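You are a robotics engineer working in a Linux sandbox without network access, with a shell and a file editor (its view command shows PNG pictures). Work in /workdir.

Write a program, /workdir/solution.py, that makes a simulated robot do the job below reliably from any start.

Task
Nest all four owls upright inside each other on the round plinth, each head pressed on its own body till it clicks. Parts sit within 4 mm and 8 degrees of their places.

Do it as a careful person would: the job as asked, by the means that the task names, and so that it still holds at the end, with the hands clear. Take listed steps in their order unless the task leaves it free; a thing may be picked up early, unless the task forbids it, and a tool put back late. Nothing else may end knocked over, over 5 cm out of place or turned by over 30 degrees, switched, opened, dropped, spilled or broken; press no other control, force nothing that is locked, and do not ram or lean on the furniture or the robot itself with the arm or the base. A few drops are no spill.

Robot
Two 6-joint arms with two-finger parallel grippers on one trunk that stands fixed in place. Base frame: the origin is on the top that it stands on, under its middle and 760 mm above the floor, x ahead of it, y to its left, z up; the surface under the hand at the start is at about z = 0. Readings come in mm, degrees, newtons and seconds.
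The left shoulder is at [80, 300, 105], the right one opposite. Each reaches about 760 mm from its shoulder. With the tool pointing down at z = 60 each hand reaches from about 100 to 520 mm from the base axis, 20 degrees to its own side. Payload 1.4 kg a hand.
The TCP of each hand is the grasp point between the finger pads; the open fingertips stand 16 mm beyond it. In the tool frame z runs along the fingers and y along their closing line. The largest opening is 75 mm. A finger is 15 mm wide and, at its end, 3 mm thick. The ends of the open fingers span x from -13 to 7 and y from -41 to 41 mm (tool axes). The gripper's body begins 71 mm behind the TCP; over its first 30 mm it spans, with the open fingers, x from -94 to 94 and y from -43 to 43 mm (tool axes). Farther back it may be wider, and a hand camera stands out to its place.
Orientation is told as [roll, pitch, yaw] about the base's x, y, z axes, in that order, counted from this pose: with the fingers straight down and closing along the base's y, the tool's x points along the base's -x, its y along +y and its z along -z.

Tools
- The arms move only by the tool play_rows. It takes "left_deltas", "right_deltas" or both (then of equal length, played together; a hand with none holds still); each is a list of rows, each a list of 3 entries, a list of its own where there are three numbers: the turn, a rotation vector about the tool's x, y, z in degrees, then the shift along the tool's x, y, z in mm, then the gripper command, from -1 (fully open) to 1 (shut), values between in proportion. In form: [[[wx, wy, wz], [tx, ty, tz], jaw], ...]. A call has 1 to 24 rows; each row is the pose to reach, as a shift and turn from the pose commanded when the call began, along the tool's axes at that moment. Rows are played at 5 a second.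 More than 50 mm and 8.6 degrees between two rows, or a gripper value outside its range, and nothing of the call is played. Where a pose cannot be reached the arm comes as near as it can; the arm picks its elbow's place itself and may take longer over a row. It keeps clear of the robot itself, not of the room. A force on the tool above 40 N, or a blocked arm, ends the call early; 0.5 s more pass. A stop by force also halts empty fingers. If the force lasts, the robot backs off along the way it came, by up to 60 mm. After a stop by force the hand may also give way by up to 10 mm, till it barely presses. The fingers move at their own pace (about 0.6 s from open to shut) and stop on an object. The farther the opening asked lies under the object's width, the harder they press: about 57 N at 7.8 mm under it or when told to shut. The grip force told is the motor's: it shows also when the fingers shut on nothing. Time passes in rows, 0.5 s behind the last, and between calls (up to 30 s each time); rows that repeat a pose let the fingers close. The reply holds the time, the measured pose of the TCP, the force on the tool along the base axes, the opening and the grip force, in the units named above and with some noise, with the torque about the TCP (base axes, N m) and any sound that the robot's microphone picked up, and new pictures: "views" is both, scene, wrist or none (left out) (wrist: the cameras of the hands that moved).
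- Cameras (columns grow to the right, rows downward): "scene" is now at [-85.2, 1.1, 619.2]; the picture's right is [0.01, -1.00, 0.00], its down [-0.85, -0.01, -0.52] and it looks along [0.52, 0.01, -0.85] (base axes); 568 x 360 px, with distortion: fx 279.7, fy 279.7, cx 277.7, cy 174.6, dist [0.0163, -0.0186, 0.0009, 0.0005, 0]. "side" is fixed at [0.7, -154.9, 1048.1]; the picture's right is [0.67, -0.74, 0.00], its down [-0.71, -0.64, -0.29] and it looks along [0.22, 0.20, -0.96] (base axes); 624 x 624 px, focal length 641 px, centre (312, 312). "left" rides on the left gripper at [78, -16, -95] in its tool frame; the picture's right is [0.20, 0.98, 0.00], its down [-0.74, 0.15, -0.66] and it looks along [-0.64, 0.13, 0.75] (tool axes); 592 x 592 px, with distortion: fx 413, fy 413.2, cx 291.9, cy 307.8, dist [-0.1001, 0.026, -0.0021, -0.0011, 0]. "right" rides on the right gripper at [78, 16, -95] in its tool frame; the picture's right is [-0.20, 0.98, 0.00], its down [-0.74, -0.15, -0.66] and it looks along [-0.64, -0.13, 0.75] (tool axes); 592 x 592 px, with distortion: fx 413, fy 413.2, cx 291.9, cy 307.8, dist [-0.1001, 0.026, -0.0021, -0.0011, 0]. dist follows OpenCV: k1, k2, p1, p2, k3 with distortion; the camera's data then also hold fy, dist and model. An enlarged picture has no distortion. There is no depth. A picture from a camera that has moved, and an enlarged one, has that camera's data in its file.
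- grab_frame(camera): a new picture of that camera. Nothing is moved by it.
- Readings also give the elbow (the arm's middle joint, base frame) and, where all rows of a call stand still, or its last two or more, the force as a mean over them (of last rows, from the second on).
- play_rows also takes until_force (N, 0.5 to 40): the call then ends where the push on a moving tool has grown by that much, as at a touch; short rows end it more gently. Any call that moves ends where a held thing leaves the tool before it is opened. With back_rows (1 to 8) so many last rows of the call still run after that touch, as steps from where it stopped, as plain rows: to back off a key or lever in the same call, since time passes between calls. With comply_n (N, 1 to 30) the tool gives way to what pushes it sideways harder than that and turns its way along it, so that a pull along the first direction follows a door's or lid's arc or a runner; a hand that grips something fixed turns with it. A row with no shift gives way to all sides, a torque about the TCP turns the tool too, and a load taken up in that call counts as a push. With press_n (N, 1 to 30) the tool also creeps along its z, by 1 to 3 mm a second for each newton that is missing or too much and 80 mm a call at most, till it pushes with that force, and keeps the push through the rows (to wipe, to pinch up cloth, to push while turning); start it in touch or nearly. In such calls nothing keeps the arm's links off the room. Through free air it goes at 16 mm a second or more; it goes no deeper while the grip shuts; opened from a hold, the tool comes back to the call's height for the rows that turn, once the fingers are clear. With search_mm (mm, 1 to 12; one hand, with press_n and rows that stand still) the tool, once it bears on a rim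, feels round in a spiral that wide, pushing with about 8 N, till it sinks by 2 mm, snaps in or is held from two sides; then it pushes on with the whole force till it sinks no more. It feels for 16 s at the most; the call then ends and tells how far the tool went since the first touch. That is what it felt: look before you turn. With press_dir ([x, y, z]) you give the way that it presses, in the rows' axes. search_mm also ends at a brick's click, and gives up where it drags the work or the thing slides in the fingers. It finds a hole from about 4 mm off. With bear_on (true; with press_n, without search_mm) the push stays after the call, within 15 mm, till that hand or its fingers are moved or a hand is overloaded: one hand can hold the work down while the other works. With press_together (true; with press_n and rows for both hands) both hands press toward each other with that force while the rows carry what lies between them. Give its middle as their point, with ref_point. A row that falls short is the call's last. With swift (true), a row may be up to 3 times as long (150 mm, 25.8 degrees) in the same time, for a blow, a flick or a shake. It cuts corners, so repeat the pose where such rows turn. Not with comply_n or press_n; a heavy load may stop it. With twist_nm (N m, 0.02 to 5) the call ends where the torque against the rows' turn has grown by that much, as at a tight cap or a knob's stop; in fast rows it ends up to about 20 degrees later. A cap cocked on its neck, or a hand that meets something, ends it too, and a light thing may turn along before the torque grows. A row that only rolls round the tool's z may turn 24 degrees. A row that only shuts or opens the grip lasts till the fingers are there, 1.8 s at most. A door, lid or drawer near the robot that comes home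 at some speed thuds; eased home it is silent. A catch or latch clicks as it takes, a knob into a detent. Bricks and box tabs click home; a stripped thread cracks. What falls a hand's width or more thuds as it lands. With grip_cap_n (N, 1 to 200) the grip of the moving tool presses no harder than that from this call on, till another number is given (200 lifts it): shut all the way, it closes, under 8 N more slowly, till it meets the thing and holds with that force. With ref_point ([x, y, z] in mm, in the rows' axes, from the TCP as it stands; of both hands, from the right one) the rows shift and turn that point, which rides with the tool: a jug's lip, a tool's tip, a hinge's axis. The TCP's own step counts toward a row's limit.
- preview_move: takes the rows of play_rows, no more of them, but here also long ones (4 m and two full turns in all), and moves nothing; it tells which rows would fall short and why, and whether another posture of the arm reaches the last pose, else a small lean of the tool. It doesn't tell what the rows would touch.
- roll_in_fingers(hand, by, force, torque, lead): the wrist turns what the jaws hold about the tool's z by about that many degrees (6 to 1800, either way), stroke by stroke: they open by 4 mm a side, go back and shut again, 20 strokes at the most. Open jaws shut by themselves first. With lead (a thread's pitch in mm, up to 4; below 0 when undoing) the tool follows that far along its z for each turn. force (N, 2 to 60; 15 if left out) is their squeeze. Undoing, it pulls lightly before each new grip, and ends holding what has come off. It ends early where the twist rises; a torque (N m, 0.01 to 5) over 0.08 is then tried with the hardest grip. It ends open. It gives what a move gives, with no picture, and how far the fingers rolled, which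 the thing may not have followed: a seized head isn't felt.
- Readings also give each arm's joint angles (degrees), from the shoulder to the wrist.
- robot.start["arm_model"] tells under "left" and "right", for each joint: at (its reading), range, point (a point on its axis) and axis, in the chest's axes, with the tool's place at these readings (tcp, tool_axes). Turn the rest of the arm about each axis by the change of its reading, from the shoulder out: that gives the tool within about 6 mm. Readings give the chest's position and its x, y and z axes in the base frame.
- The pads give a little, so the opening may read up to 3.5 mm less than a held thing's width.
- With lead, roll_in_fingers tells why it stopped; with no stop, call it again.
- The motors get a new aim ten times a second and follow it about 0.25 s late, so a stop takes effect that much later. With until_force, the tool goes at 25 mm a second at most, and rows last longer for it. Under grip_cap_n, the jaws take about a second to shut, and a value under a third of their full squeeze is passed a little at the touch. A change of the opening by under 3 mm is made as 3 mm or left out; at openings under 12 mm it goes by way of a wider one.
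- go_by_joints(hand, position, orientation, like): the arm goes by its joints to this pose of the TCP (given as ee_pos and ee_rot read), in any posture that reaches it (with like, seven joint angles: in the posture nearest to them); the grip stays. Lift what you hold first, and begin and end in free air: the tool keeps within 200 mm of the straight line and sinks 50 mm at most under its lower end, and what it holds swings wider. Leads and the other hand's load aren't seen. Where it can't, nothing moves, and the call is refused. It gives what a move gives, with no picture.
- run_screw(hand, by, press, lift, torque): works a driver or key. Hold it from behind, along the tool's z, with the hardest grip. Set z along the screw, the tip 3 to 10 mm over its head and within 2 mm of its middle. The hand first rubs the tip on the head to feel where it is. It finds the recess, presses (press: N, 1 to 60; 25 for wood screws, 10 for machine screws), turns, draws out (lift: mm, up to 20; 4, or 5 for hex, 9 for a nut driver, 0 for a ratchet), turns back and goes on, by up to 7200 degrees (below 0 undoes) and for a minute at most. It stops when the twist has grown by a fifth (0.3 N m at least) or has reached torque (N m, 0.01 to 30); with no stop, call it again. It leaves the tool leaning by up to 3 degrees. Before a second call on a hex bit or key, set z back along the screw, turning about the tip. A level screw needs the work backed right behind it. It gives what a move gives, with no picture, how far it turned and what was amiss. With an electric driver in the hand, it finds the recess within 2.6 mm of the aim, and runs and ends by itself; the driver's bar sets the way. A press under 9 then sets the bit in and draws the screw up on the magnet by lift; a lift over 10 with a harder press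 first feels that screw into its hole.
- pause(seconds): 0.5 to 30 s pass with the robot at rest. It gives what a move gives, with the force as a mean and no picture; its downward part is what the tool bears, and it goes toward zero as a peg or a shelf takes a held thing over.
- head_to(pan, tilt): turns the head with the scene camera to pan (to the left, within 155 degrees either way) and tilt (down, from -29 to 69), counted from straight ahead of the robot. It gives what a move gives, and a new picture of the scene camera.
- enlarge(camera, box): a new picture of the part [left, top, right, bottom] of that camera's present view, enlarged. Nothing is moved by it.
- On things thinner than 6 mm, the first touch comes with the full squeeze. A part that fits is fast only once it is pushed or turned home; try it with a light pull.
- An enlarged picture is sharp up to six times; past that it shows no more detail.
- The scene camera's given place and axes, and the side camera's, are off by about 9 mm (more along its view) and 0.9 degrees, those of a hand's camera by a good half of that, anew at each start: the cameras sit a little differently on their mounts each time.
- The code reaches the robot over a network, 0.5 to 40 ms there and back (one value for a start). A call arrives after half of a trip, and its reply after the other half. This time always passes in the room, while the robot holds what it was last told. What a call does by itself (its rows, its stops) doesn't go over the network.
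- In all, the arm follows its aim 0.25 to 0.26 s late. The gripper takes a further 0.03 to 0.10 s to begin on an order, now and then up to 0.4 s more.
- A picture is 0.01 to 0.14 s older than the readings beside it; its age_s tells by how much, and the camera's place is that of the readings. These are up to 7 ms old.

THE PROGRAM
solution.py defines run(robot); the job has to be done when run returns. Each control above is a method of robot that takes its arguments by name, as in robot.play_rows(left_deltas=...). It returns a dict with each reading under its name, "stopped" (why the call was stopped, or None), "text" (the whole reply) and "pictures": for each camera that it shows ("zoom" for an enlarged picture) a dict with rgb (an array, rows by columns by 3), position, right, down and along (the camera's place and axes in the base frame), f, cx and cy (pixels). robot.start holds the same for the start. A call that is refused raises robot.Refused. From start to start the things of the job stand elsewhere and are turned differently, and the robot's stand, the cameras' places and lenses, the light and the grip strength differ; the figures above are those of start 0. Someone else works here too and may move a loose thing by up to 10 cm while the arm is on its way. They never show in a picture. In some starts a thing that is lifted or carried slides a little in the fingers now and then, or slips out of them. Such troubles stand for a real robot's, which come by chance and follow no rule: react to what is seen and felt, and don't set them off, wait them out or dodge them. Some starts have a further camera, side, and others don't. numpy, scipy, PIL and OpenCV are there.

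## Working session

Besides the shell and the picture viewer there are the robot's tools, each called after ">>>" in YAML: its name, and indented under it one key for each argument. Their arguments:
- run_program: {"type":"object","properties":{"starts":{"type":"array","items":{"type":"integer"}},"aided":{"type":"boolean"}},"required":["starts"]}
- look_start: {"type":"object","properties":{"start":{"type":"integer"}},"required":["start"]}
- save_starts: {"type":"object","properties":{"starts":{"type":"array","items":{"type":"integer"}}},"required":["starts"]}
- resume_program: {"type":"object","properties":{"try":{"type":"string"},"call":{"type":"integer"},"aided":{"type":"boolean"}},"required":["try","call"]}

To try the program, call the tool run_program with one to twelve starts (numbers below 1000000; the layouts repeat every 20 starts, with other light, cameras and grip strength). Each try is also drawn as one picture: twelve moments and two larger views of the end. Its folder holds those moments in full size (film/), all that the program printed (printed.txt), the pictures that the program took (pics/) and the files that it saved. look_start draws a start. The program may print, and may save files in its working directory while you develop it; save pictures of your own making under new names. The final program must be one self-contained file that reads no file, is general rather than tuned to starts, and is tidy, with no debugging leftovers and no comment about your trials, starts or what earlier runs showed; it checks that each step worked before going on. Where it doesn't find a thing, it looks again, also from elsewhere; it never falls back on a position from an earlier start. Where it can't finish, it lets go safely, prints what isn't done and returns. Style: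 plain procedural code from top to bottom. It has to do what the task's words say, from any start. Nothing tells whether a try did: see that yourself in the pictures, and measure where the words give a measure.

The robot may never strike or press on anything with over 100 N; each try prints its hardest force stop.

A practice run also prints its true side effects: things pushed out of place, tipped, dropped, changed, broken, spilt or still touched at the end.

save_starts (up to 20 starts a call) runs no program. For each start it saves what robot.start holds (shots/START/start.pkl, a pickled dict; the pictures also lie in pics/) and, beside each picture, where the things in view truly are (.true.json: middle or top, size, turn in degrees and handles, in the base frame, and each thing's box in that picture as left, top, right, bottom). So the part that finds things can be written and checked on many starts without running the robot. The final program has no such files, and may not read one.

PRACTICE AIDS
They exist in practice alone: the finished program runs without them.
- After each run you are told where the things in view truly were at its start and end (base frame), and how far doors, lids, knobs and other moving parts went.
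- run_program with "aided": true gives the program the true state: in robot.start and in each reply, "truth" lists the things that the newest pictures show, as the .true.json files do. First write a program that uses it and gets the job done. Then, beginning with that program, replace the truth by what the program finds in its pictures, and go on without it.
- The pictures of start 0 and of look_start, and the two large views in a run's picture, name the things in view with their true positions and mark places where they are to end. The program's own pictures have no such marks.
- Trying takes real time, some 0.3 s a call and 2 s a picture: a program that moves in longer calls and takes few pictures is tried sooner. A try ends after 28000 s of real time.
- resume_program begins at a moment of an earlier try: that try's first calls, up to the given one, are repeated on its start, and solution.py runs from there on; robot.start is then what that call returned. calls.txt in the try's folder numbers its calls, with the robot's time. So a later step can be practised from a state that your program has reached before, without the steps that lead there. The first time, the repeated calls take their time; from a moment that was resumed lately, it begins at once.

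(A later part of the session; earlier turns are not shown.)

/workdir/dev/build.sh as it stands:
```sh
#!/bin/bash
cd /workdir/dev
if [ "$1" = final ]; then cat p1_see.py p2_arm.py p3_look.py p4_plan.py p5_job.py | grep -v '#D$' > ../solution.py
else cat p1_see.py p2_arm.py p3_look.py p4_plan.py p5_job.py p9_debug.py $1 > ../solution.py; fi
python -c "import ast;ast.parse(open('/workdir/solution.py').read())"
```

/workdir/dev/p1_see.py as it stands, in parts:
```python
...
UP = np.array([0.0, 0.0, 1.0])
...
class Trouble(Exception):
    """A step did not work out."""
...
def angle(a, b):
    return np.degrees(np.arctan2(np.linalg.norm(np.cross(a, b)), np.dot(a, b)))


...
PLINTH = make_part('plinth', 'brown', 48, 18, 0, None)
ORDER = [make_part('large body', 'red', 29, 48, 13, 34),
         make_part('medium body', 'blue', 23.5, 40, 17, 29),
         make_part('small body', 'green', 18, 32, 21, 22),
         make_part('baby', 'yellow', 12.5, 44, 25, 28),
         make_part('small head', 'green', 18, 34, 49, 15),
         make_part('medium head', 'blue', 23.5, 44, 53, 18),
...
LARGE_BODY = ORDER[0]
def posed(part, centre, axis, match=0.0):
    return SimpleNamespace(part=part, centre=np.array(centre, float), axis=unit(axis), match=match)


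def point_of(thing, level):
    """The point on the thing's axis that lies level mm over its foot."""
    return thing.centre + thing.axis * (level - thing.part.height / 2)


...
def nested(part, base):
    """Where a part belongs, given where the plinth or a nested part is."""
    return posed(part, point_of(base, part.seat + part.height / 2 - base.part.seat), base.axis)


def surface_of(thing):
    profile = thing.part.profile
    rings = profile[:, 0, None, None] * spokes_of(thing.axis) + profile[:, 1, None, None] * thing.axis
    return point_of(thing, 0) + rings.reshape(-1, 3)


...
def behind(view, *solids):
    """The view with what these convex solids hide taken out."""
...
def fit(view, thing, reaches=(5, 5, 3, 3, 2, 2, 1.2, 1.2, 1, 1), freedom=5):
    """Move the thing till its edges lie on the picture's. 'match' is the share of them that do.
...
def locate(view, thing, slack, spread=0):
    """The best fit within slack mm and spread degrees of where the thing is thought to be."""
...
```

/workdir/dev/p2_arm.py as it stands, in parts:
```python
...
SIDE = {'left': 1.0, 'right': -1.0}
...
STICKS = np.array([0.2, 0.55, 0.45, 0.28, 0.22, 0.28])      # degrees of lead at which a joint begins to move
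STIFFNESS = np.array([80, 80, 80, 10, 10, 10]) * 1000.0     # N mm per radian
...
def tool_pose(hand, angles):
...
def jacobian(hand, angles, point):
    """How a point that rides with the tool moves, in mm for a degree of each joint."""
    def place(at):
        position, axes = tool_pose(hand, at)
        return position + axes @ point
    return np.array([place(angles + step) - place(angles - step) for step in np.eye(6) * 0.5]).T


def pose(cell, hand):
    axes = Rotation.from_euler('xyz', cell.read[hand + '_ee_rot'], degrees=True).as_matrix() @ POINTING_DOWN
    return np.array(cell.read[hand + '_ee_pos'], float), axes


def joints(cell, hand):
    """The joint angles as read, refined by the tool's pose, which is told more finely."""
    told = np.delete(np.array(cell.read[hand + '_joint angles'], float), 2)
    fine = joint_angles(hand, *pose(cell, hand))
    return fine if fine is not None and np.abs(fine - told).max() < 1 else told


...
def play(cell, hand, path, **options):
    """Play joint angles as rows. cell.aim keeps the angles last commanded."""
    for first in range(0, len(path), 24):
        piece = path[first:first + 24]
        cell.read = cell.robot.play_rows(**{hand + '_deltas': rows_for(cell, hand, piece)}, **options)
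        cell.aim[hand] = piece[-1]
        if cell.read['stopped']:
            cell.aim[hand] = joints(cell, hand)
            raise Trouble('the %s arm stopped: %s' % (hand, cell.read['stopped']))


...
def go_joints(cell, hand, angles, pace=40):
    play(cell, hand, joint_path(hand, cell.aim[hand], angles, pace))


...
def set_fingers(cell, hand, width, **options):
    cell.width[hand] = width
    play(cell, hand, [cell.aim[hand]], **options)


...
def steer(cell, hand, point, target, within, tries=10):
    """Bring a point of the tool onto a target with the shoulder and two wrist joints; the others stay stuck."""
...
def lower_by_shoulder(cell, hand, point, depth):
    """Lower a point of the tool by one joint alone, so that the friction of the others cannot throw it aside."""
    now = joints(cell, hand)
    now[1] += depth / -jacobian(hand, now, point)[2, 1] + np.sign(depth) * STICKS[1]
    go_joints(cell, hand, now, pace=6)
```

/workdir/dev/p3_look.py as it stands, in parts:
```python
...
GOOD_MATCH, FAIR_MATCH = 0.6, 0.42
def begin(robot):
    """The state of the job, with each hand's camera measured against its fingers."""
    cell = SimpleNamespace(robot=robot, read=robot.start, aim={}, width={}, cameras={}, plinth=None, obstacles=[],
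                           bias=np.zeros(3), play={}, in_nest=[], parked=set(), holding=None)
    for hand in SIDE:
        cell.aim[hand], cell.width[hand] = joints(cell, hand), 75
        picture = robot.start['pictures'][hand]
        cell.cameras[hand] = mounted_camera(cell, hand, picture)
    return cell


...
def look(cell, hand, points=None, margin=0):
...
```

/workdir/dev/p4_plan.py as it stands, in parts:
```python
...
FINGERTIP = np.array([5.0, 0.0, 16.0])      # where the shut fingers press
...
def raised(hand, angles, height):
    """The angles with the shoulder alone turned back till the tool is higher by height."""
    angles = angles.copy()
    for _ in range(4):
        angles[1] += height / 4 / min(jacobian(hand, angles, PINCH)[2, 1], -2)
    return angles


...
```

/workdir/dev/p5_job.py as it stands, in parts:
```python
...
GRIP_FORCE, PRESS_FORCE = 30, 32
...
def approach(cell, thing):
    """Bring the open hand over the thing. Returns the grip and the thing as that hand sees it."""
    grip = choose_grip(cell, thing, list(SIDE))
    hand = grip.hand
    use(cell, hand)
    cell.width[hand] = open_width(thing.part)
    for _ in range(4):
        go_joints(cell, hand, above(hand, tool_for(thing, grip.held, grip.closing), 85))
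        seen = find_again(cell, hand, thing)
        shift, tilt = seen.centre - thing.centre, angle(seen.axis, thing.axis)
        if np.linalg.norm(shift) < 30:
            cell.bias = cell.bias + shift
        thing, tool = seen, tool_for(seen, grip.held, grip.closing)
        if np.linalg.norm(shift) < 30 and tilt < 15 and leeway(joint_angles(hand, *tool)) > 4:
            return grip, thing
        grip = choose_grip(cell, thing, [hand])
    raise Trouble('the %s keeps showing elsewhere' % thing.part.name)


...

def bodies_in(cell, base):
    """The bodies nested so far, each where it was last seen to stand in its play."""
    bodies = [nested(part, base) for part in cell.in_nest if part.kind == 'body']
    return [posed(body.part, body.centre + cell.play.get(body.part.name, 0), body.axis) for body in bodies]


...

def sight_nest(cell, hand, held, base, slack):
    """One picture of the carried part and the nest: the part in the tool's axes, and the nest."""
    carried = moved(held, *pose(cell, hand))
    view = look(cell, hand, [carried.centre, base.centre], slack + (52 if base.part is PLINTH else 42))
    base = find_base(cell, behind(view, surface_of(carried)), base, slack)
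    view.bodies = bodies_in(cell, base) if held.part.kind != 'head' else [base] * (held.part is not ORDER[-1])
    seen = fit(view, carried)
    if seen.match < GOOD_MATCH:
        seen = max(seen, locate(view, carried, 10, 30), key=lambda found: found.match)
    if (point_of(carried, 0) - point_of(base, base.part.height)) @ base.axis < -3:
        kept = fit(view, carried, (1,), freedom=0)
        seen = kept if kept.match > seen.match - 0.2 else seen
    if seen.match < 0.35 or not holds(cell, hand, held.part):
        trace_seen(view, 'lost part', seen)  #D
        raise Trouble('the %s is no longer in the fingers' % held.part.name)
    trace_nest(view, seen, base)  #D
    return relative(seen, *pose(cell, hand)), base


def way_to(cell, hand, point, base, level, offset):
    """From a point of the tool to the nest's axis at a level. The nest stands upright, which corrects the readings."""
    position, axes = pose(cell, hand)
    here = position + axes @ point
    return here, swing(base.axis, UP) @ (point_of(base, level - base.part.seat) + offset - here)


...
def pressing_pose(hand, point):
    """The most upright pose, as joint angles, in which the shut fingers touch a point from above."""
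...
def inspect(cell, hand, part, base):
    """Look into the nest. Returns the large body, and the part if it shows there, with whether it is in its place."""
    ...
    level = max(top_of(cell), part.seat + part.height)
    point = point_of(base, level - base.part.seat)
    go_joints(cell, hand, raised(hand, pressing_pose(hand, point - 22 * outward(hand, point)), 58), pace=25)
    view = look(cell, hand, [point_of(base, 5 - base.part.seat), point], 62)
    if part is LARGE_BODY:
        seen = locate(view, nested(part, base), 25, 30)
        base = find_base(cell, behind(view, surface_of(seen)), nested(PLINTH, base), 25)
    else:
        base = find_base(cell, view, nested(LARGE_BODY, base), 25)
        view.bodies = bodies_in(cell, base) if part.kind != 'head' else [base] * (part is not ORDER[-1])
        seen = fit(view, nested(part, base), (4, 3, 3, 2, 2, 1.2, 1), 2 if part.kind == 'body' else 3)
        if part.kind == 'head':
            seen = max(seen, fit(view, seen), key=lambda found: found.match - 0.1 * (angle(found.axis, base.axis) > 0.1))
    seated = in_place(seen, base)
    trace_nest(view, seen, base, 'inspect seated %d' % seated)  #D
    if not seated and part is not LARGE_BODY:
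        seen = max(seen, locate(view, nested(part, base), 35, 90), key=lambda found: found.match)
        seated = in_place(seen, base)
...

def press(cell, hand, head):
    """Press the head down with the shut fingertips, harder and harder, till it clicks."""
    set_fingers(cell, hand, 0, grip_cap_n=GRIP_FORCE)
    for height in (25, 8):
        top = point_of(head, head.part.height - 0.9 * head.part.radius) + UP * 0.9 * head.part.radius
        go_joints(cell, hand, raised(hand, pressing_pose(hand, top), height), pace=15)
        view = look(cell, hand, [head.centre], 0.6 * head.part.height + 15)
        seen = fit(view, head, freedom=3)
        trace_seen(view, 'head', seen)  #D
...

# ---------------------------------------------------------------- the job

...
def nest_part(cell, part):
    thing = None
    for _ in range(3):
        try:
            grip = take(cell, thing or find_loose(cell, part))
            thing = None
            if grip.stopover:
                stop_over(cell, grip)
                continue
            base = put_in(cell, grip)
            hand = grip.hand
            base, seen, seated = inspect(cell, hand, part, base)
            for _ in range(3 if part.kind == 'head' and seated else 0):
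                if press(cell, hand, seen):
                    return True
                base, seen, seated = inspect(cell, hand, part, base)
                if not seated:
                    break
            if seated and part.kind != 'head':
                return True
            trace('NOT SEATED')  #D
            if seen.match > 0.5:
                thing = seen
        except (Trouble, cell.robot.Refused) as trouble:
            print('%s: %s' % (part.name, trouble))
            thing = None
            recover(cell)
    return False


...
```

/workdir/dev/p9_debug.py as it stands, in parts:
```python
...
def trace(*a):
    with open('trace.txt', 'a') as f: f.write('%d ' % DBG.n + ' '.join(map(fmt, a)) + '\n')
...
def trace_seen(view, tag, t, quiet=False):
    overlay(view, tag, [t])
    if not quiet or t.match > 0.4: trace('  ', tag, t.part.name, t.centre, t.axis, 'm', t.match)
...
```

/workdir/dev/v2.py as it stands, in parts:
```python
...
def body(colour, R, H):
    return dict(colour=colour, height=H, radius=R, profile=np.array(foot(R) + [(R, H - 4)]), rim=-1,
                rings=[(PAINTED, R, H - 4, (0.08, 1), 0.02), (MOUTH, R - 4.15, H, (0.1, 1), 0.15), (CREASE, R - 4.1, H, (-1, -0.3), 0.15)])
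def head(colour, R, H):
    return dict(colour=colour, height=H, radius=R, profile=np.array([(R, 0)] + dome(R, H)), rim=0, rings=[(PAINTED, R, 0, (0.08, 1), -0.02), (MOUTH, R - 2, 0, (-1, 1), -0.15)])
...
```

View /tmp/w/m.png

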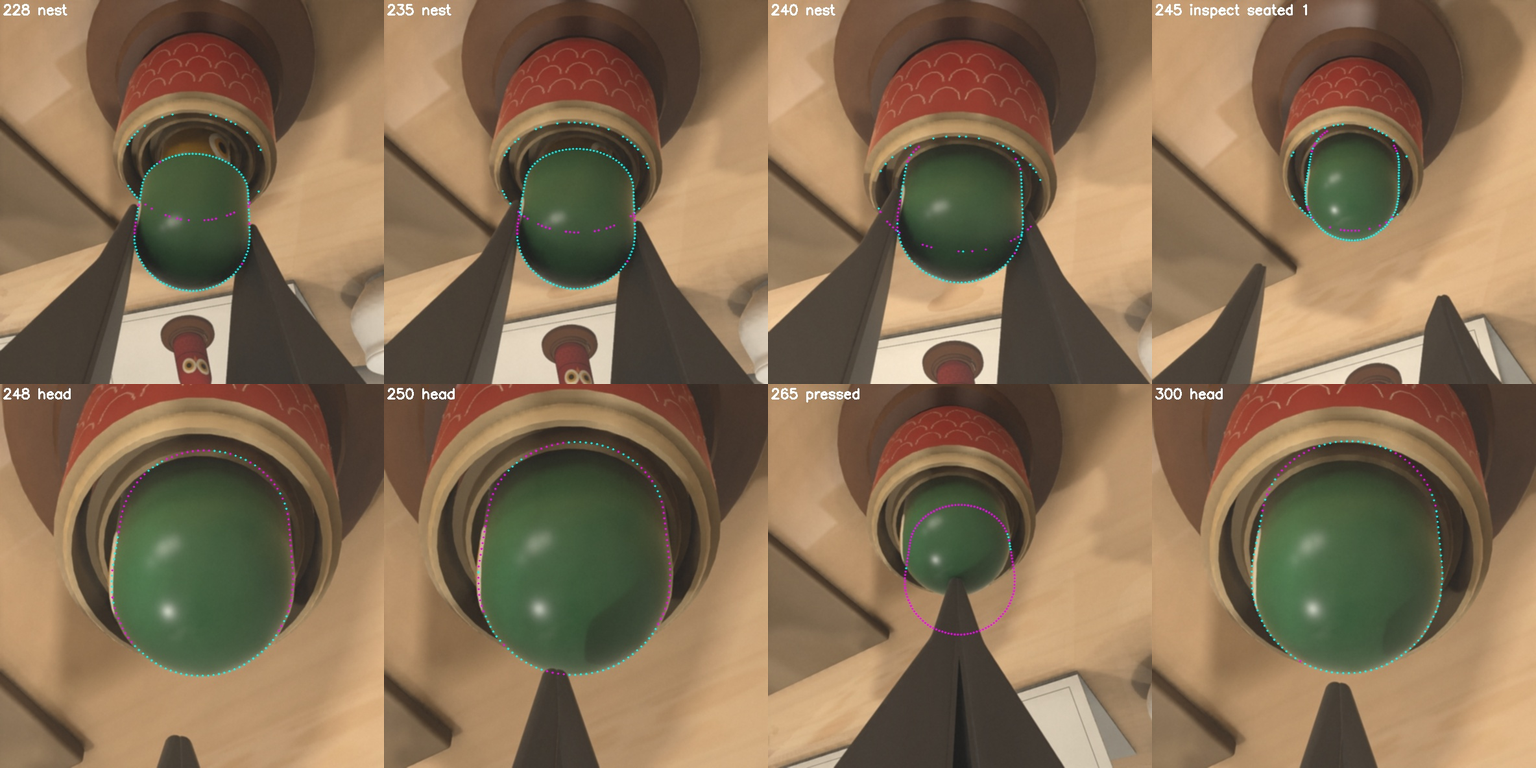

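```bash
cd /workdir/dev; python - <<'E'
s=open('p2_arm.py').read()
s=s.replace('''        cell.aim[hand] = piece[-1]
''','''        cell.aim[hand] = piece[-1]
        cell.clicked |= any(sound in str(cell.read.get('heard')) for sound in ('snap', 'click'))
''')
open('p2_arm.py','w').write(s)
s=open('p3_look.py').read()
s=s.replace("holding=None)","holding=None, clicked=False)")
open('p3_look.py','w').write(s)
s=open('p5_job.py').read()
a=s.index("def bodies_in(");b=s.index("def sight_nest")
s=s[:a]+'''def bodies_round(cell, part, base):
    """The nested bodies that take a part in, each where it was last seen to stand in its play."""
    bodies = [nested(body, base) for body in cell.in_nest if body.kind == 'body' and body.radius > part.radius]
    return [posed(body.part, body.centre + cell.play.get(body.part.name, 0), body.axis) for body in bodies]


def find_base(cell, view, base, slack, newest=None):
    """The plinth, or the large body past the newest part that stands out of it."""
    newest = newest or (cell.in_nest or [PLINTH])[-1]

    def refit(guess):
        points = surface_of(nested(newest, guess))
        points = points[(points - point_of(guess, guess.part.height - 5)) @ guess.axis > 0]
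        return fit(behind(view, points) if newest.kind in ('head', 'baby') else view, guess)

    seen = refit(base)
    if slack > 10 or seen.match < GOOD_MATCH:
        seen = max(seen, refit(locate(view, base, slack + 8)), key=lambda found: found.match)
    if seen.match < 0.35 or angle(seen.axis, UP) > 14:
        trace_seen(view, 'lost base', seen)  #D
        raise Trouble('the %s is not where it was' % base.part.name)
    return seen


'''+s[b:]
s=s.replace("view.bodies = bodies_in(cell, base) if held.part.kind != 'head' else [base] * (held.part is not ORDER[-1])","view.bodies = bodies_round(cell, held.part, base)")
s=s.replace("view.bodies = bodies_in(cell, base) if part.kind != 'head' else [base] * (part is not ORDER[-1])","view.bodies = bodies_round(cell, part, base)")
s=s.replace("base = find_base(cell, view, nested(LARGE_BODY, base), 25)","base = find_base(cell, view, nested(LARGE_BODY, base), 25, part)")
a=s.index("def press(");b=s.index("# ---------------------------------------------------------------- the job")
s=s[:a]+'''def press(cell, hand, head, base):
    """Press the head down with the shut fingertips, harder and harder, till it clicks."""
    part = head.part
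    crown = point_of(head, part.height - 0.9 * part.radius) + base.axis * 0.9 * part.radius
    offset = crown - point_of(base, part.seat + part.height - base.part.seat)
    set_fingers(cell, hand, 0, grip_cap_n=GRIP_FORCE)
    for height in (22, 9):
        here, way = way_to(cell, hand, FINGERTIP, base, part.seat + part.height, offset)
        go_joints(cell, hand, raised(hand, pressing_pose(hand, here + way), height), pace=15)
        view = look(cell, hand, [base.centre, here + way], 42)
        base = find_base(cell, view, base, 4, part)
        trace_seen(view, 'base', base)  #D
    here, way = way_to(cell, hand, FINGERTIP, base, part.seat + part.height + 2.5, offset)
    miss = steer(cell, hand, FINGERTIP, here + way, 0.8)
    trace('tip miss', miss)  #D
    lower_by_shoulder(cell, hand, FINGERTIP, 2 - miss[2])
    start = joints(cell, hand)
    lead = np.degrees(np.degrees(-jacobian(hand, start, FINGERTIP)[2]) / STIFFNESS)
    for force in range(5, PRESS_FORCE + 1, 3):
        heard = cell.clicked
        go_joints(cell, hand, start + lead * force + STICKS * [0, 1, 1, 0, 0, 0], pace=10)
        slip = pose(cell, hand)[0] - tool_pose(hand, start)[0]
        trace('press', force, cell.read[hand + '_wrist_force'], 'slip', slip, 'CLICK' * cell.clicked)  #D
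        if heard or np.linalg.norm(slip[:2]) > 9:
            break
    trace_seen(look(cell, hand, [head.centre], 60), 'pressed', head, quiet=True)  #D
    go_joints(cell, hand, start, pace=10)
    go_joints(cell, hand, raised(hand, start, 35), pace=12)


'''+s[b:]
s=s.replace('''            hand = grip.hand
            base, seen, seated = inspect(cell, hand, part, base)
            for _ in range(3 if part.kind == 'head' and seated else 0):
                if press(cell, hand, seen):
                    return True
                base, seen, seated = inspect(cell, hand, part, base)
                if not seated:
                    break
            if seated and part.kind != 'head':
                return True
''','''            hand = grip.hand
            if part.kind == 'head' and SIDE[hand] * cell.plinth.centre[1] < -35:
                hand, base = min(SIDE, key=lambda name: name == hand), cell.plinth
            base, seen, seated = inspect(cell, hand, part, base)
            for _ in range(3):
                if part.kind == 'head' and seated and not cell.clicked:
                    press(cell, hand, seen, base)
                    base, seen, seated = inspect(cell, hand, part, base)
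            if seated and (part.kind != 'head' or cell.clicked):
                return True
''')
s=s.replace("    thing = None\n    for _ in range(3):","    thing, cell.clicked = None, False\n    for _ in range(3):")
open('p5_job.py','w').write(s)
E
./build.sh
```

```text
(no output)
```

>>> run_program:
  starts: [0,1,2,5]
  aided: true

```text
start 0: the program ran to its end; ended at 316 s after 418 calls; force stops 0; side effects: none; picture: runs/014_start0/film.png
truly, at the start (base frame, mm): large owl body middle [348.0, -235.0, 32.0], turned -105.0 degrees; medium owl body middle [228.0, -101.0, 28.0], turned 88.0 degrees; small owl body middle [326.0, -101.0, 24.0], turned 38.0 degrees; baby owl middle [280.0, -195.0, 30.0], turned 149.0 degrees; large owl head middle [257.0, 287.0, 34.0], turned -105.0 degrees; medium owl head middle [282.0, 110.0, 26.0], turned -64.0 degrees; small owl head middle [202.0, 154.0, 25.0], turned -10.0 degrees; milk jug middle [445.0, 405.0, 50.0], turned -170.0 degrees; owl body board middle [300.0, -185.0, 4.0], turned -90.0 degrees; teapot lid middle [599.0, 283.0, 129.0], turned 110.0 degrees; leaflet middle [585.0, -210.0, 133.0], turned -90.0 degrees; teapot middle [600.0, 280.0, 59.0], turned 110.0 degrees; owl head board middle [223.0, 213.0, 4.0], turned -83.0 degrees; poetry book middle [350.0, -510.0, 33.0], turned 85.0 degrees; travel book middle [350.0, -510.0, 12.0], turned 98.0 degrees; sugar bowl lid middle [530.0, 80.0, 76.0], turned 90.0 degrees
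truly, at the end (base frame, mm): large owl body middle [299.0, 10.0, 37.0], turned -68.0 degrees; medium owl body middle [299.0, 11.0, 37.0], turned 93.0 degrees; small owl body middle [299.0, 11.0, 37.0], turned 57.0 degrees; baby owl middle [298.0, 10.0, 47.0], turned 160.0 degrees; large owl head middle [299.0, 10.0, 84.0], turned -151.0 degrees; medium owl head middle [299.0, 11.0, 75.0], turned -79.0 degrees; small owl head middle [299.0, 11.0, 66.0], turned -9.0 degrees; owl head board middle [223.0, 213.0, 4.0], turned -83.0 degrees; owl body board middle [300.0, -185.0, 4.0], turned -90.0 degrees; milk jug middle [445.0, 405.0, 50.0], turned -170.0 degrees; poetry book middle [350.0, -510.0, 33.0], turned 85.0 degrees; travel book middle [350.0, -510.0, 12.0], turned 98.0 degrees; water jug middle [290.0, 620.0, 105.0], turned 110.0 degrees; teapot lid middle [599.0, 283.0, 129.0], turned 110.0 degrees; kettle lid middle [534.0, 546.0, 215.0], turned to -0.0 degrees (shut 0.0, open 82.0); owl plinth middle [300.0, 10.0, 9.0], turned -90.0 degrees
truly, parts that move: kettle lid turns from 0 (shut) to 82 (open) degrees: -0 at the start, -0 to -0 on the way, -0 at the end
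All four owls are nested, and each head has clicked.

start 1: the program ran to its end; ended at 118 s after 130 calls; force stops 0; side effects: none; picture: runs/014_start1/film.png
truly, at the start (base frame, mm): large owl body middle [385.0, -252.0, 30.0], turned 170.0 degrees; medium owl body middle [299.0, -147.0, 28.0], turned -16.0 degrees; small owl body middle [240.0, -259.0, 24.0], turned -30.0 degrees; baby owl middle [240.0, -321.0, 30.0], turned 90.0 degrees; large owl head middle [236.0, 245.0, 35.0], turned -122.0 degrees; medium owl head middle [189.0, 86.0, 27.0], turned 87.0 degrees; small owl head middle [235.0, 150.0, 25.0], turned -87.0 degrees; milk jug middle [445.0, 355.0, 50.0], turned -170.0 degrees; owl body board middle [300.0, -235.0, 4.0], turned -90.0 degrees; leaflet middle [586.0, -270.0, 133.0], turned -89.0 degrees; teapot lid middle [599.0, 233.0, 129.0], turned 110.0 degrees; teapot middle [600.0, 230.0, 59.0], turned 110.0 degrees; owl head board middle [235.0, 156.0, 4.0], turned -87.0 degrees; kettle middle [507.0, 503.0, 114.0], turned 165.0 degrees; kettle lid middle [534.0, 496.0, 215.0], turned to -0.0 degrees (shut 0.0, open 82.0); kettle base middle [537.0, 495.0, 12.0], turned 165.0 degrees
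truly, at the end (base frame, mm): large owl body middle [384.0, -256.0, 32.0], turned 169.0 degrees; medium owl body middle [299.0, -147.0, 28.0], turned -16.0 degrees; small owl body middle [240.0, -259.0, 24.0], turned -30.0 degrees; baby owl middle [240.0, -321.0, 30.0], turned 90.0 degrees; large owl head middle [236.0, 245.0, 35.0], turned -122.0 degrees; medium owl head middle [189.0, 86.0, 27.0], turned 87.0 degrees; small owl head middle [235.0, 150.0, 25.0], turned -87.0 degrees; owl body board middle [300.0, -235.0, 4.0], turned -90.0 degrees; owl head board middle [235.0, 156.0, 4.0], turned -87.0 degrees; milk jug middle [445.0, 355.0, 50.0], turned -170.0 degrees; water jug middle [290.0, 570.0, 105.0], turned 110.0 degrees; kettle lid middle [534.0, 496.0, 215.0], turned to -0.0 degrees (shut 0.0, open 82.0); poetry book middle [350.0, -560.0, 33.0], turned 85.0 degrees; owl plinth middle [300.0, -40.0, 9.0], turned -90.0 degrees; travel book middle [350.0, -560.0, 12.0], turned 98.0 degrees; leaflet middle [586.0, -270.0, 133.0], turned -89.0 degrees
truly, parts that move: kettle lid turns from 0 (shut) to 82 (open) degrees: -0 at the start, -0 to -0 on the way, -0 at the end
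large body: the plinth is not where it was
large body: the plinth is not where it was
large body: the plinth is not where it was
Not done: large body, medium body, small body, baby, small head, medium head, large head

start 2: the program ran to its end; ended at 122 s after 173 calls; force stops 0; side effects: none; picture: runs/014_start2/film.png
truly, at the start (base frame, mm): large owl body middle [288.0, -382.0, 32.0], turned 159.0 degrees; medium owl body middle [222.0, -306.0, 28.0], turned 91.0 degrees; small owl body middle [324.0, -242.0, 24.0], turned 10.0 degrees; baby owl middle [209.0, -359.0, 30.0], turned -97.0 degrees; large owl head middle [155.0, 238.0, 31.0], turned 142.0 degrees; medium owl head middle [205.0, 18.0, 30.0], turned 144.0 degrees; small owl head middle [169.0, 142.0, 25.0], turned 12.0 degrees; milk jug middle [395.0, 305.0, 50.0], turned -170.0 degrees; leaflet middle [544.0, -309.0, 133.0], turned -89.0 degrees; kettle middle [457.0, 453.0, 114.0], turned 165.0 degrees; owl body board middle [259.0, -314.0, 4.0], turned -97.0 degrees; teapot lid middle [549.0, 183.0, 129.0], turned 110.0 degrees; kettle lid middle [484.0, 446.0, 215.0], turned to -0.0 degrees (shut 0.0, open 82.0); kettle base middle [487.0, 445.0, 12.0], turned 165.0 degrees; teapot middle [550.0, 180.0, 59.0], turned 110.0 degrees; water jug middle [240.0, 520.0, 105.0], turned 110.0 degrees
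truly, at the end (base frame, mm): large owl body middle [250.0, -91.0, 37.0], turned -140.0 degrees; medium owl body middle [250.0, -91.0, 37.0], turned 92.0 degrees; small owl body middle [250.0, -91.0, 37.0], turned 40.0 degrees; baby owl middle [209.0, -359.0, 30.0], turned -97.0 degrees; large owl head middle [155.0, 238.0, 31.0], turned 142.0 degrees; medium owl head middle [205.0, 18.0, 30.0], turned 144.0 degrees; small owl head middle [169.0, 142.0, 25.0], turned 12.0 degrees; owl body board middle [260.0, -314.0, 4.0], turned -97.0 degrees; water jug middle [240.0, 520.0, 105.0], turned 110.0 degrees; milk jug middle [395.0, 305.0, 50.0], turned -170.0 degrees; kettle lid middle [484.0, 446.0, 215.0], turned to -0.0 degrees (shut 0.0, open 82.0); kettle middle [457.0, 453.0, 114.0], turned 165.0 degrees; owl head board middle [187.0, 115.0, 4.0], turned -90.0 degrees; owl plinth middle [250.0, -90.0, 9.0], turned -90.0 degrees; leaflet middle [544.0, -309.0, 133.0], turned -89.0 degrees; teapot lid middle [549.0, 183.0, 129.0], turned 110.0 degrees
truly, parts that move: kettle lid turns from 0 (shut) to 82 (open) degrees: -0 at the start, -0 to -0 on the way, -0 at the end
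baby: no grip reaches the baby
baby: no grip reaches the baby
baby: no grip reaches the baby
Not done: baby, small head, medium head, large head

start 5: the program ran to its end; ended at 354 s after 451 calls; force stops 0; side effects: none; picture: runs/014_start5/film.png
truly, at the start (base frame, mm): large owl body middle [329.0, -316.0, 32.0], turned 113.0 degrees; medium owl body middle [238.0, -216.0, 28.0], turned 85.0 degrees; small owl body middle [356.0, -213.0, 24.0], turned -113.0 degrees; baby owl middle [249.0, -312.0, 30.0], turned -23.0 degrees; large owl head middle [250.0, 267.0, 35.0], turned 38.0 degrees; medium owl head middle [249.0, 100.0, 30.0], turned 76.0 degrees; small owl head middle [227.0, 173.0, 25.0], turned 47.0 degrees; milk jug middle [445.0, 355.0, 50.0], turned -170.0 degrees; owl body board middle [303.0, -222.0, 4.0], turned -90.0 degrees; leaflet middle [594.0, -251.0, 133.0], turned -85.0 degrees; teapot lid middle [599.0, 233.0, 129.0], turned 110.0 degrees; teapot middle [600.0, 230.0, 59.0], turned 110.0 degrees; owl head board middle [239.0, 167.0, 4.0], turned -91.0 degrees; kettle middle [507.0, 503.0, 114.0], turned 165.0 degrees; kettle base middle [537.0, 495.0, 12.0], turned 165.0 degrees; poetry book middle [350.0, -560.0, 33.0], turned 85.0 degrees
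truly, at the end (base frame, mm): large owl body middle [300.0, -39.0, 37.0], turned 164.0 degrees; medium owl body middle [300.0, -39.0, 37.0], turned 108.0 degrees; small owl body middle [301.0, -38.0, 37.0], turned -77.0 degrees; baby owl middle [301.0, -38.0, 47.0], turned 23.0 degrees; large owl head middle [300.0, -39.0, 84.0], turned -7.0 degrees; medium owl head middle [300.0, -39.0, 75.0], turned 61.0 degrees; small owl head middle [301.0, -38.0, 66.0], turned 17.0 degrees; owl body board middle [303.0, -222.0, 4.0], turned -90.0 degrees; owl head board middle [239.0, 167.0, 4.0], turned -91.0 degrees; milk jug middle [445.0, 355.0, 50.0], turned -170.0 degrees; water jug middle [290.0, 570.0, 105.0], turned 110.0 degrees; kettle lid middle [534.0, 496.0, 215.0], turned to -0.0 degrees (shut 0.0, open 82.0); poetry book middle [350.0, -560.0, 33.0], turned 85.0 degrees; owl plinth middle [300.0, -40.0, 9.0], turned -90.0 degrees; kettle middle [507.0, 503.0, 114.0], turned 165.0 degrees; teapot lid middle [599.0, 233.0, 129.0], turned 110.0 degrees
truly, parts that move: kettle lid turns from 0 (shut) to 82 (open) degrees: -0 at the start, -0 to -0 on the way, -0 at the end
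small body: the small body is not where it was
All four owls are nested, and each head has clicked.
```

```bash
cd /workdir/runs; head -32 014_start1/trace.txt | cut -c1-170; echo; sed -n '/===== baby/,$p' 014_start2/trace.txt | cut -c1-330 | head -14; echo; sed -n '/===== small body/,/===== baby/p' 014_start5/trace.txt | cut -c1-150 | head -24; ls 014_start1/v*.jpg | head -20 | tr '\n' ' '
```

```text
0 camera left [2.3 -4.6 -0.1] 0.87
0 camera right [0.6 -3.2 -7.7] 0.87
0 ===== large body 0.00
10    spot far 0.99 paper 0 plinth [323.1 -30.8 17.2] [-0.02 -0.01 1.00] m 0.91
11    spot far 0.99 paper 0 large body [409.3 -241.7 40.9] [0.36 0.00 0.93] m 0.83
11    rival 0.54 [0.05 0.12 0.99]
11   thing large body [415.0 -245.0 34.0] tilt 21 m 0.83 true [385.0, -252.0, 30.0] 22
11   thing plinth [328.0 -31.0 10.0] tilt 0 m 0.91 true [300.0, -40.0, 9.0] 0
11    obstacles [331.0 -142.0] [280.0 -318.0] [271.0 -256.0] [273.0 -319.0] [260.0 259.0] [212.0 95.0] [331.0 -141.0] [260.0 161.0] [271.0 -256.0] [260.0 259.0] [212.0 95
12 grip right cost -0.5 lean 26 q [8.0 26.0 87.0 62.0 91.0 8.0] stopover None
14    again large body [385.2 -248.7 27.9] [0.37 -0.01 0.93] m 0.93
15 grip right cost -0.8 lean 18 q [7.0 28.0 87.0 68.0 89.0 7.0] stopover None
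17    again large body [384.9 -251.9 28.8] [0.37 -0.01 0.93] m 0.92
19    follow large body [383.5 -252.3 28.2] [0.37 -0.01 0.93] m 0.95
24    follow large body [383.2 -252.0 27.9] [0.37 -0.01 0.93] m 0.88
25 pinch miss [0.36 0.10 0.53]
28    follow large body [385.0 -251.7 118.4] [0.23 -0.02 0.97] m 0.88
28 held [3.8 0.1 19.9] [-0.28 -0.00 -0.96] open 57.00
31    lost base plinth [309.1 -31.3 -1.5] [0.11 -0.11 0.99] m 0.30
51    spot far 0.99 paper 0 plinth [322.8 -30.8 17.7] [-0.02 -0.01 1.00] m 0.89
52    spot far 0.99 paper 0 large body [408.4 -242.5 41.2] [0.41 0.00 0.91] m 0.88
52    rival 0.56 [0.09 0.12 0.99]
52   thing large body [414.0 -245.0 35.0] tilt 24 m 0.88 true [383.0, -252.0, 31.0] 26
52   thing plinth [328.0 -31.0 10.0] tilt 0 m 0.89 true [300.0, -40.0, 9.0] 0
52    obstacles [331.0 -142.0] [280.0 -318.0] [271.0 -256.0] [273.0 -320.0] [260.0 259.0] [212.0 95.0] [331.0 -141.0] [260.0 161.0] [271.0 -256.0] [260.0 259.0] [212.0 95
53 grip right cost -0.5 lean 26 q [8.0 30.0 83.0 66.0 90.0 8.0] stopover None
55    again large body [384.0 -249.8 28.7] [0.42 -0.01 0.91] m 0.92
56 grip right cost -0.6 lean 18 q [7.0 32.0 83.0 72.0 88.0 7.0] stopover None
58    again large body [383.6 -252.4 29.1] [0.43 -0.01 0.90] m 0.90
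60    follow large body [381.4 -252.6 28.9] [0.43 -0.01 0.90] m 0.93
65    follow large body [381.2 -252.4 29.2] [0.43 -0.01 0.90] m 0.86
67 pinch miss [-0.02 -0.44 -0.33]

143 ===== baby 112.00
151    spot far 1.01 paper 0 baby [206.5 -353.1 20.3] [-0.01 -0.03 1.00] m 0.95
151   thing baby [204.0 -350.0 26.0] tilt 2 m 0.95 true [209.0, -359.0, 30.0] 0
151   thing plinth [251.0 -83.0 11.0] tilt 0 m 0.89 true [250.0, -90.0, 9.0] 0
151    obstacles [492.0 -416.0] [506.0 -208.0] [164.0 248.0] [211.0 24.0] [178.0 152.0] [164.0 248.0] [178.0 152.0]
152 preview right hand would fall short: row 2, 3 (row 2: the arm would meet the robot's body; short by 26.0 mm and 0.0 degrees; no clear posture reaches the last pose from here; it does with the tool turned by [-14.0, 26.0, -6.0] degrees about the base axes)
153 preview right hand would fall short: row 2, 3 (row 2: the arm would meet the robot's body; short by 11.0 mm and 0.0 degrees; no clear posture reaches the last pose from here; it does with the tool turned by [-15.0, 26.0, -4.0] degrees about the base axes)
154 preview right hand would fall short: row 2, 3 (row 2: the arm would meet the robot's body; short by 44.0 mm and 0.0 degrees; no clear posture reaches the last pose from here; it does with the tool turned by [-13.0, 26.0, -9.0] degrees about the base axes)
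155 preview right hand would fall short: row 1, 2, 3 (row 1: the arm would meet the robot's body; short by 21.0 mm and 3.0 degrees; no clear posture reaches the last pose from here)
160    spot far 1.01 paper 0 baby [207.3 -354.1 18.7] [-0.01 -0.03 1.00] m 0.88
160   thing baby [204.0 -350.0 26.0] tilt 2 m 0.88 true [209.0, -359.0, 30.0] 0
160   thing plinth [251.0 -83.0 11.0] tilt 0 m 0.89 true [250.0, -90.0, 9.0] 0
160    obstacles [495.0 -416.0] [477.0 -202.0] [164.0 248.0] [507.0 -208.0] [210.0 24.0] [178.0 152.0] [164.0 247.0] [178.0 152.0]
161 preview right hand would fall short: row 3 (row 3: the arm would meet the robot's body; short by 34.0 mm and 0.0 degrees; no clear posture reaches the last pose from here; it does with the tool turned by [-12.0, 7.0, -4.0] degrees about the base axes)

112 ===== small body 88.70
120    spot far 1.01 paper 0 small body [360.2 -225.9 16.3] [-0.01 0.01 1.00] m 0.89
120    rival 0.54 [-0.08 -0.10 -0.99]
120   thing small body [357.0 -224.0 20.0] tilt 1 m 0.89 true [356.0, -213.0, 24.0] 0
120   thing plinth [300.0 -51.0 10.0] tilt 0 m 0.92 true [300.0, -40.0, 9.0] 0
120    obstacles [257.0 -320.0] [248.0 -322.0] [253.0 253.0] [252.0 88.0] [231.0 161.0] [251.0 250.0] [253.0 87.0] [231.0 161.0]
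121 grip right cost -0.7 lean 18 q [15.0 3.0 122.0 37.0 91.0 -0.0] stopover None
123    again small body [351.8 -221.8 16.7] [0.06 0.04 1.00] m 0.93
125    follow small body [350.3 -240.4 0.4] [-0.15 0.29 0.95] m 0.09
133    spot far 1.01 paper 0 small body [270.6 -232.6 15.1] [-0.01 0.02 1.00] m 0.89
133    rival 0.73 [0.05 -0.04 -1.00]
133   thing small body [268.0 -231.0 20.0] tilt 1 m 0.89 true [267.0, -221.0, 24.0] 0
133   thing plinth [300.0 -51.0 10.0] tilt 0 m 0.92 true [300.0, -40.0, 9.0] 0
133    obstacles [372.0 -545.0] [257.0 -321.0] [249.0 -322.0] [253.0 253.0] [252.0 88.0] [231.0 161.0] [251.0 250.0] [253.0 88.0] [231.0 161.0]
134 grip right cost -0.8 lean 18 q [20.0 -17.0 139.0 40.0 92.0 4.0] stopover None
136    again small body [263.5 -231.6 17.3] [0.06 0.05 1.00] m 0.91
138    follow small body [265.7 -229.4 18.5] [0.06 0.05 1.00] m 0.96
143    follow small body [268.3 -228.3 18.5] [0.06 0.04 1.00] m 0.94
146 pinch miss [0.2 -0.5 1.3]
149    follow small body [264.0 -226.6 111.5] [0.06 0.04 1.00] m 0.79
149 held [2.3 -0.2 14.4] [-0.28 -0.00 -0.96] open 34.60
152    nest foot 94.0 off [-24.4 -19.2] tilt 3.4 m 0.84 0.88 base [305.1 -54.8 31.2] [0.04 0.06]
154    nest foot 87.1 off [-2.6 3.8] tilt 6.1 m 0.83 0.90 base [307.5 -56.1 32.8] [0.04 0.06]
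159 steer to 64 by [2.2 -3.3 -23.1] miss [-0.25 -0.31 -0.37]
014_start1/v010.jpg 014_start1/v011.jpg 014_start1/v014.jpg 014_start1/v017.jpg 014_start1/v019.jpg 014_start1/v024.jpg 014_start1/v028.jpg 014_start1/v031.jpg 014_start1/v051.jpg 014_start1/v052.jpg 014_start1/v055.jpg 014_start1/v058.jpg 014_start1/v060.jpg 014_start1/v065.jpg 014_start1/v070.jpg 014_start1/v073.jpg 014_start1/v093.jpg 014_start1/v094.jpg 014_start1/v097.jpg 014_start1/v100.jpg 
```

```bash
cd /workdir/runs; sed -n '/===== medium head/,$p' 014_start0/trace.txt | cut -c1-150 | grep -v "spot\|rival\|obstacles\|thing plinth\|steer"
```

```text
254 ===== medium head 193.80
262   thing medium head [287.0 114.0 30.0] tilt 10 m 0.85 true [282.0, 110.0, 26.0] 12
263 grip left cost -0.3 lean 18 q [38.0 10.0 114.0 49.0 89.0 8.0] stopover None
265    again medium head [283.1 102.9 26.4] [0.17 -0.07 0.98] m 0.86
267    follow medium head [281.8 103.2 27.1] [0.15 -0.06 0.99] m 0.96
271    follow medium head [281.1 103.0 26.9] [0.17 -0.08 0.98] m 0.85
279 pinch miss [0.0 -0.6 1.2]
282    follow medium head [281.2 103.3 116.5] [0.19 -0.06 0.98] m 0.93
282 held [-1.8 -0.1 7.4] [-0.30 0.01 -0.95] open 46.00
285    nest foot 106.8 off [-6.4 31.4] tilt 2.2 m 0.83 0.96 base [298.9 -0.4 42.0] [-0.03 0.02]
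287    nest foot 105.0 off [0.2 -1.8] tilt 8.1 m 0.90 0.92 base [301.8 0.6 42.9] [-0.03 0.01]
291    nest foot 78.5 off [-0.06 0.65] tilt 3.9 m 0.90 0.94 base [300.6 0.8 42.2] [-0.03 0.02]
295    nest foot 68.7 off [-1.4 0.6] tilt 1.3 m 0.91 0.93 base [301.1 1.3 41.7] [-0.03 0.02]
297    nest foot 68.9 off [-0.31 -0.42] tilt 1.6 m 0.89 0.93 base [301.3 1.8 41.6] [-0.03 0.02]
300    nest foot 68.8 off [-0.59 0.53] tilt 1.4 m 0.91 0.94 base [301.3 1.8 41.4] [-0.03 0.02]
303    nest foot 63.2 off [-0.23 0.02] tilt 0.8 m 0.92 0.93 base [301.1 2.0 41.5] [-0.03 0.02]
308    nest foot 56.5 off [0.63 0.77] tilt 0.8 m 0.92 0.91 base [300.0 1.1 41.5] [-0.02 0.02]
313    inspect seated 1 foot 53.9 off [-0.66 0.33] tilt 0.0 m 0.90 0.94 base [302.8 -0.5 42.4] [-0.03 0.02]
316    base large body [303.5 0.7 40.0] [-0.02 0.02 1.00] m 0.96
318    base large body [302.7 1.1 40.1] [-0.02 0.03 1.00] m 0.95
320 tip miss [-0.10 0.47 0.45]
322 press 5 [-1.1, 1.6, 6.0] slip [-0.2 0.5 -1.3] 
323 press 8 [-1.4, 1.2, 6.9] slip [-1.2 0.4 -1.6] 
324 TEXT ['heard: snap']
324 press 11 [-1.2, 2.4, 10.3] slip [-1.8 -0.2 -3.1] CLICK
325 press 14 [0.9, -0.8, 15.5] slip [-1.5 -0.3 -3.4] CLICK
326    pressed medium head [301.0 0.6 81.2] [-0.03 0.02 1.00] m 0.90
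330    inspect seated 1 foot 52.4 off [-0.29 0.33] tilt 0.0 m 0.87 0.94 base [302.2 -1.2 42.4] [-0.03 0.02]
330 ===== large head 248.40
338   thing large head [262.0 290.0 38.0] tilt 16 m 0.89 true [257.0, 287.0, 34.0] 16
339 grip left cost -1.0 lean 18 q [1.0 -5.0 128.0 55.0 89.0 1.0] stopover None
341    again large head [259.0 287.5 30.6] [0.30 0.02 0.95] m 0.90
343    follow large head [257.0 286.9 32.3] [0.26 0.02 0.97] m 0.89
347    follow large head [256.6 286.5 32.7] [0.26 0.02 0.96] m 0.83
348 pinch miss [0.4 -0.3 1.2]
351    follow large head [255.0 288.0 125.6] [0.26 0.01 0.97] m 0.79
351 held [-0.3 -0.3 4.2] [-0.27 -0.01 -0.96] open 56.80
354    nest foot 119.0 off [-5.5 32.2] tilt 2.9 m 0.83 0.86 base [300.5 0.9 41.4] [-0.03 0.02]
356    nest foot 115.8 off [1.3 0.9] tilt 9.4 m 0.90 0.90 base [302.7 0.9 43.4] [-0.04 0.02]
365    nest foot 92.7 off [-1.2 0.1] tilt 5.7 m 0.85 0.94 base [302.3 1.2 42.5] [-0.03 0.02]
371    nest foot 91.8 off [0.19 0.52] tilt 5.8 m 0.89 0.94 base [302.0 0.8 42.3] [-0.03 0.02]
378    nest foot 68.5 off [-0.06 0.14] tilt 2.9 m 0.79 0.95 base [301.0 1.2 42.2] [-0.03 0.02]
388    nest foot 65.4 off [-0.80 -0.23] tilt 2.8 m 0.82 0.95 base [301.5 1.7 41.6] [-0.03 0.02]
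390    nest foot 65.4 off [-0.06 -0.53] tilt 2.9 m 0.82 0.96 base [302.1 2.3 41.4] [-0.03 0.02]
393    nest foot 60.8 off [0.14 0.19] tilt 2.3 m 0.85 0.98 base [301.3 1.9 41.5] [-0.03 0.02]
398    inspect seated 1 foot 56.9 off [0.16 -0.50] tilt 0.0 m 0.56 0.79 base [302.0 -1.5 42.1] [-0.03 0.02]
401    base large body [302.4 -0.2 40.6] [-0.03 0.03 1.00] m 0.78
403    base large body [302.1 0.5 40.3] [-0.02 0.03 1.00] m 0.75
405 tip miss [0.12 -0.44 -0.53]
407 press 5 [0.7, -0.1, 6.3] slip [-0.30 0.50 -1.00] 
408 press 8 [-1.6, 2.1, 7.2] slip [-1.5 0.5 -1.8] 
409 TEXT ['heard: snap']
409 press 11 [0.9, -2.1, 13.1] slip [-0.4 0.3 -2.8] CLICK
410 press 14 [0.7, -1.2, 14.9] slip [-0.9 0.4 -3.3] CLICK
411    pressed large head [300.8 -1.3 89.1] [-0.03 0.02 1.00] m 0.56
415    inspect seated 1 foot 55.6 off [0.31 -0.54] tilt 0.0 m 0.59 0.82 base [302.2 -1.7 42.4] [-0.03 0.02]
```

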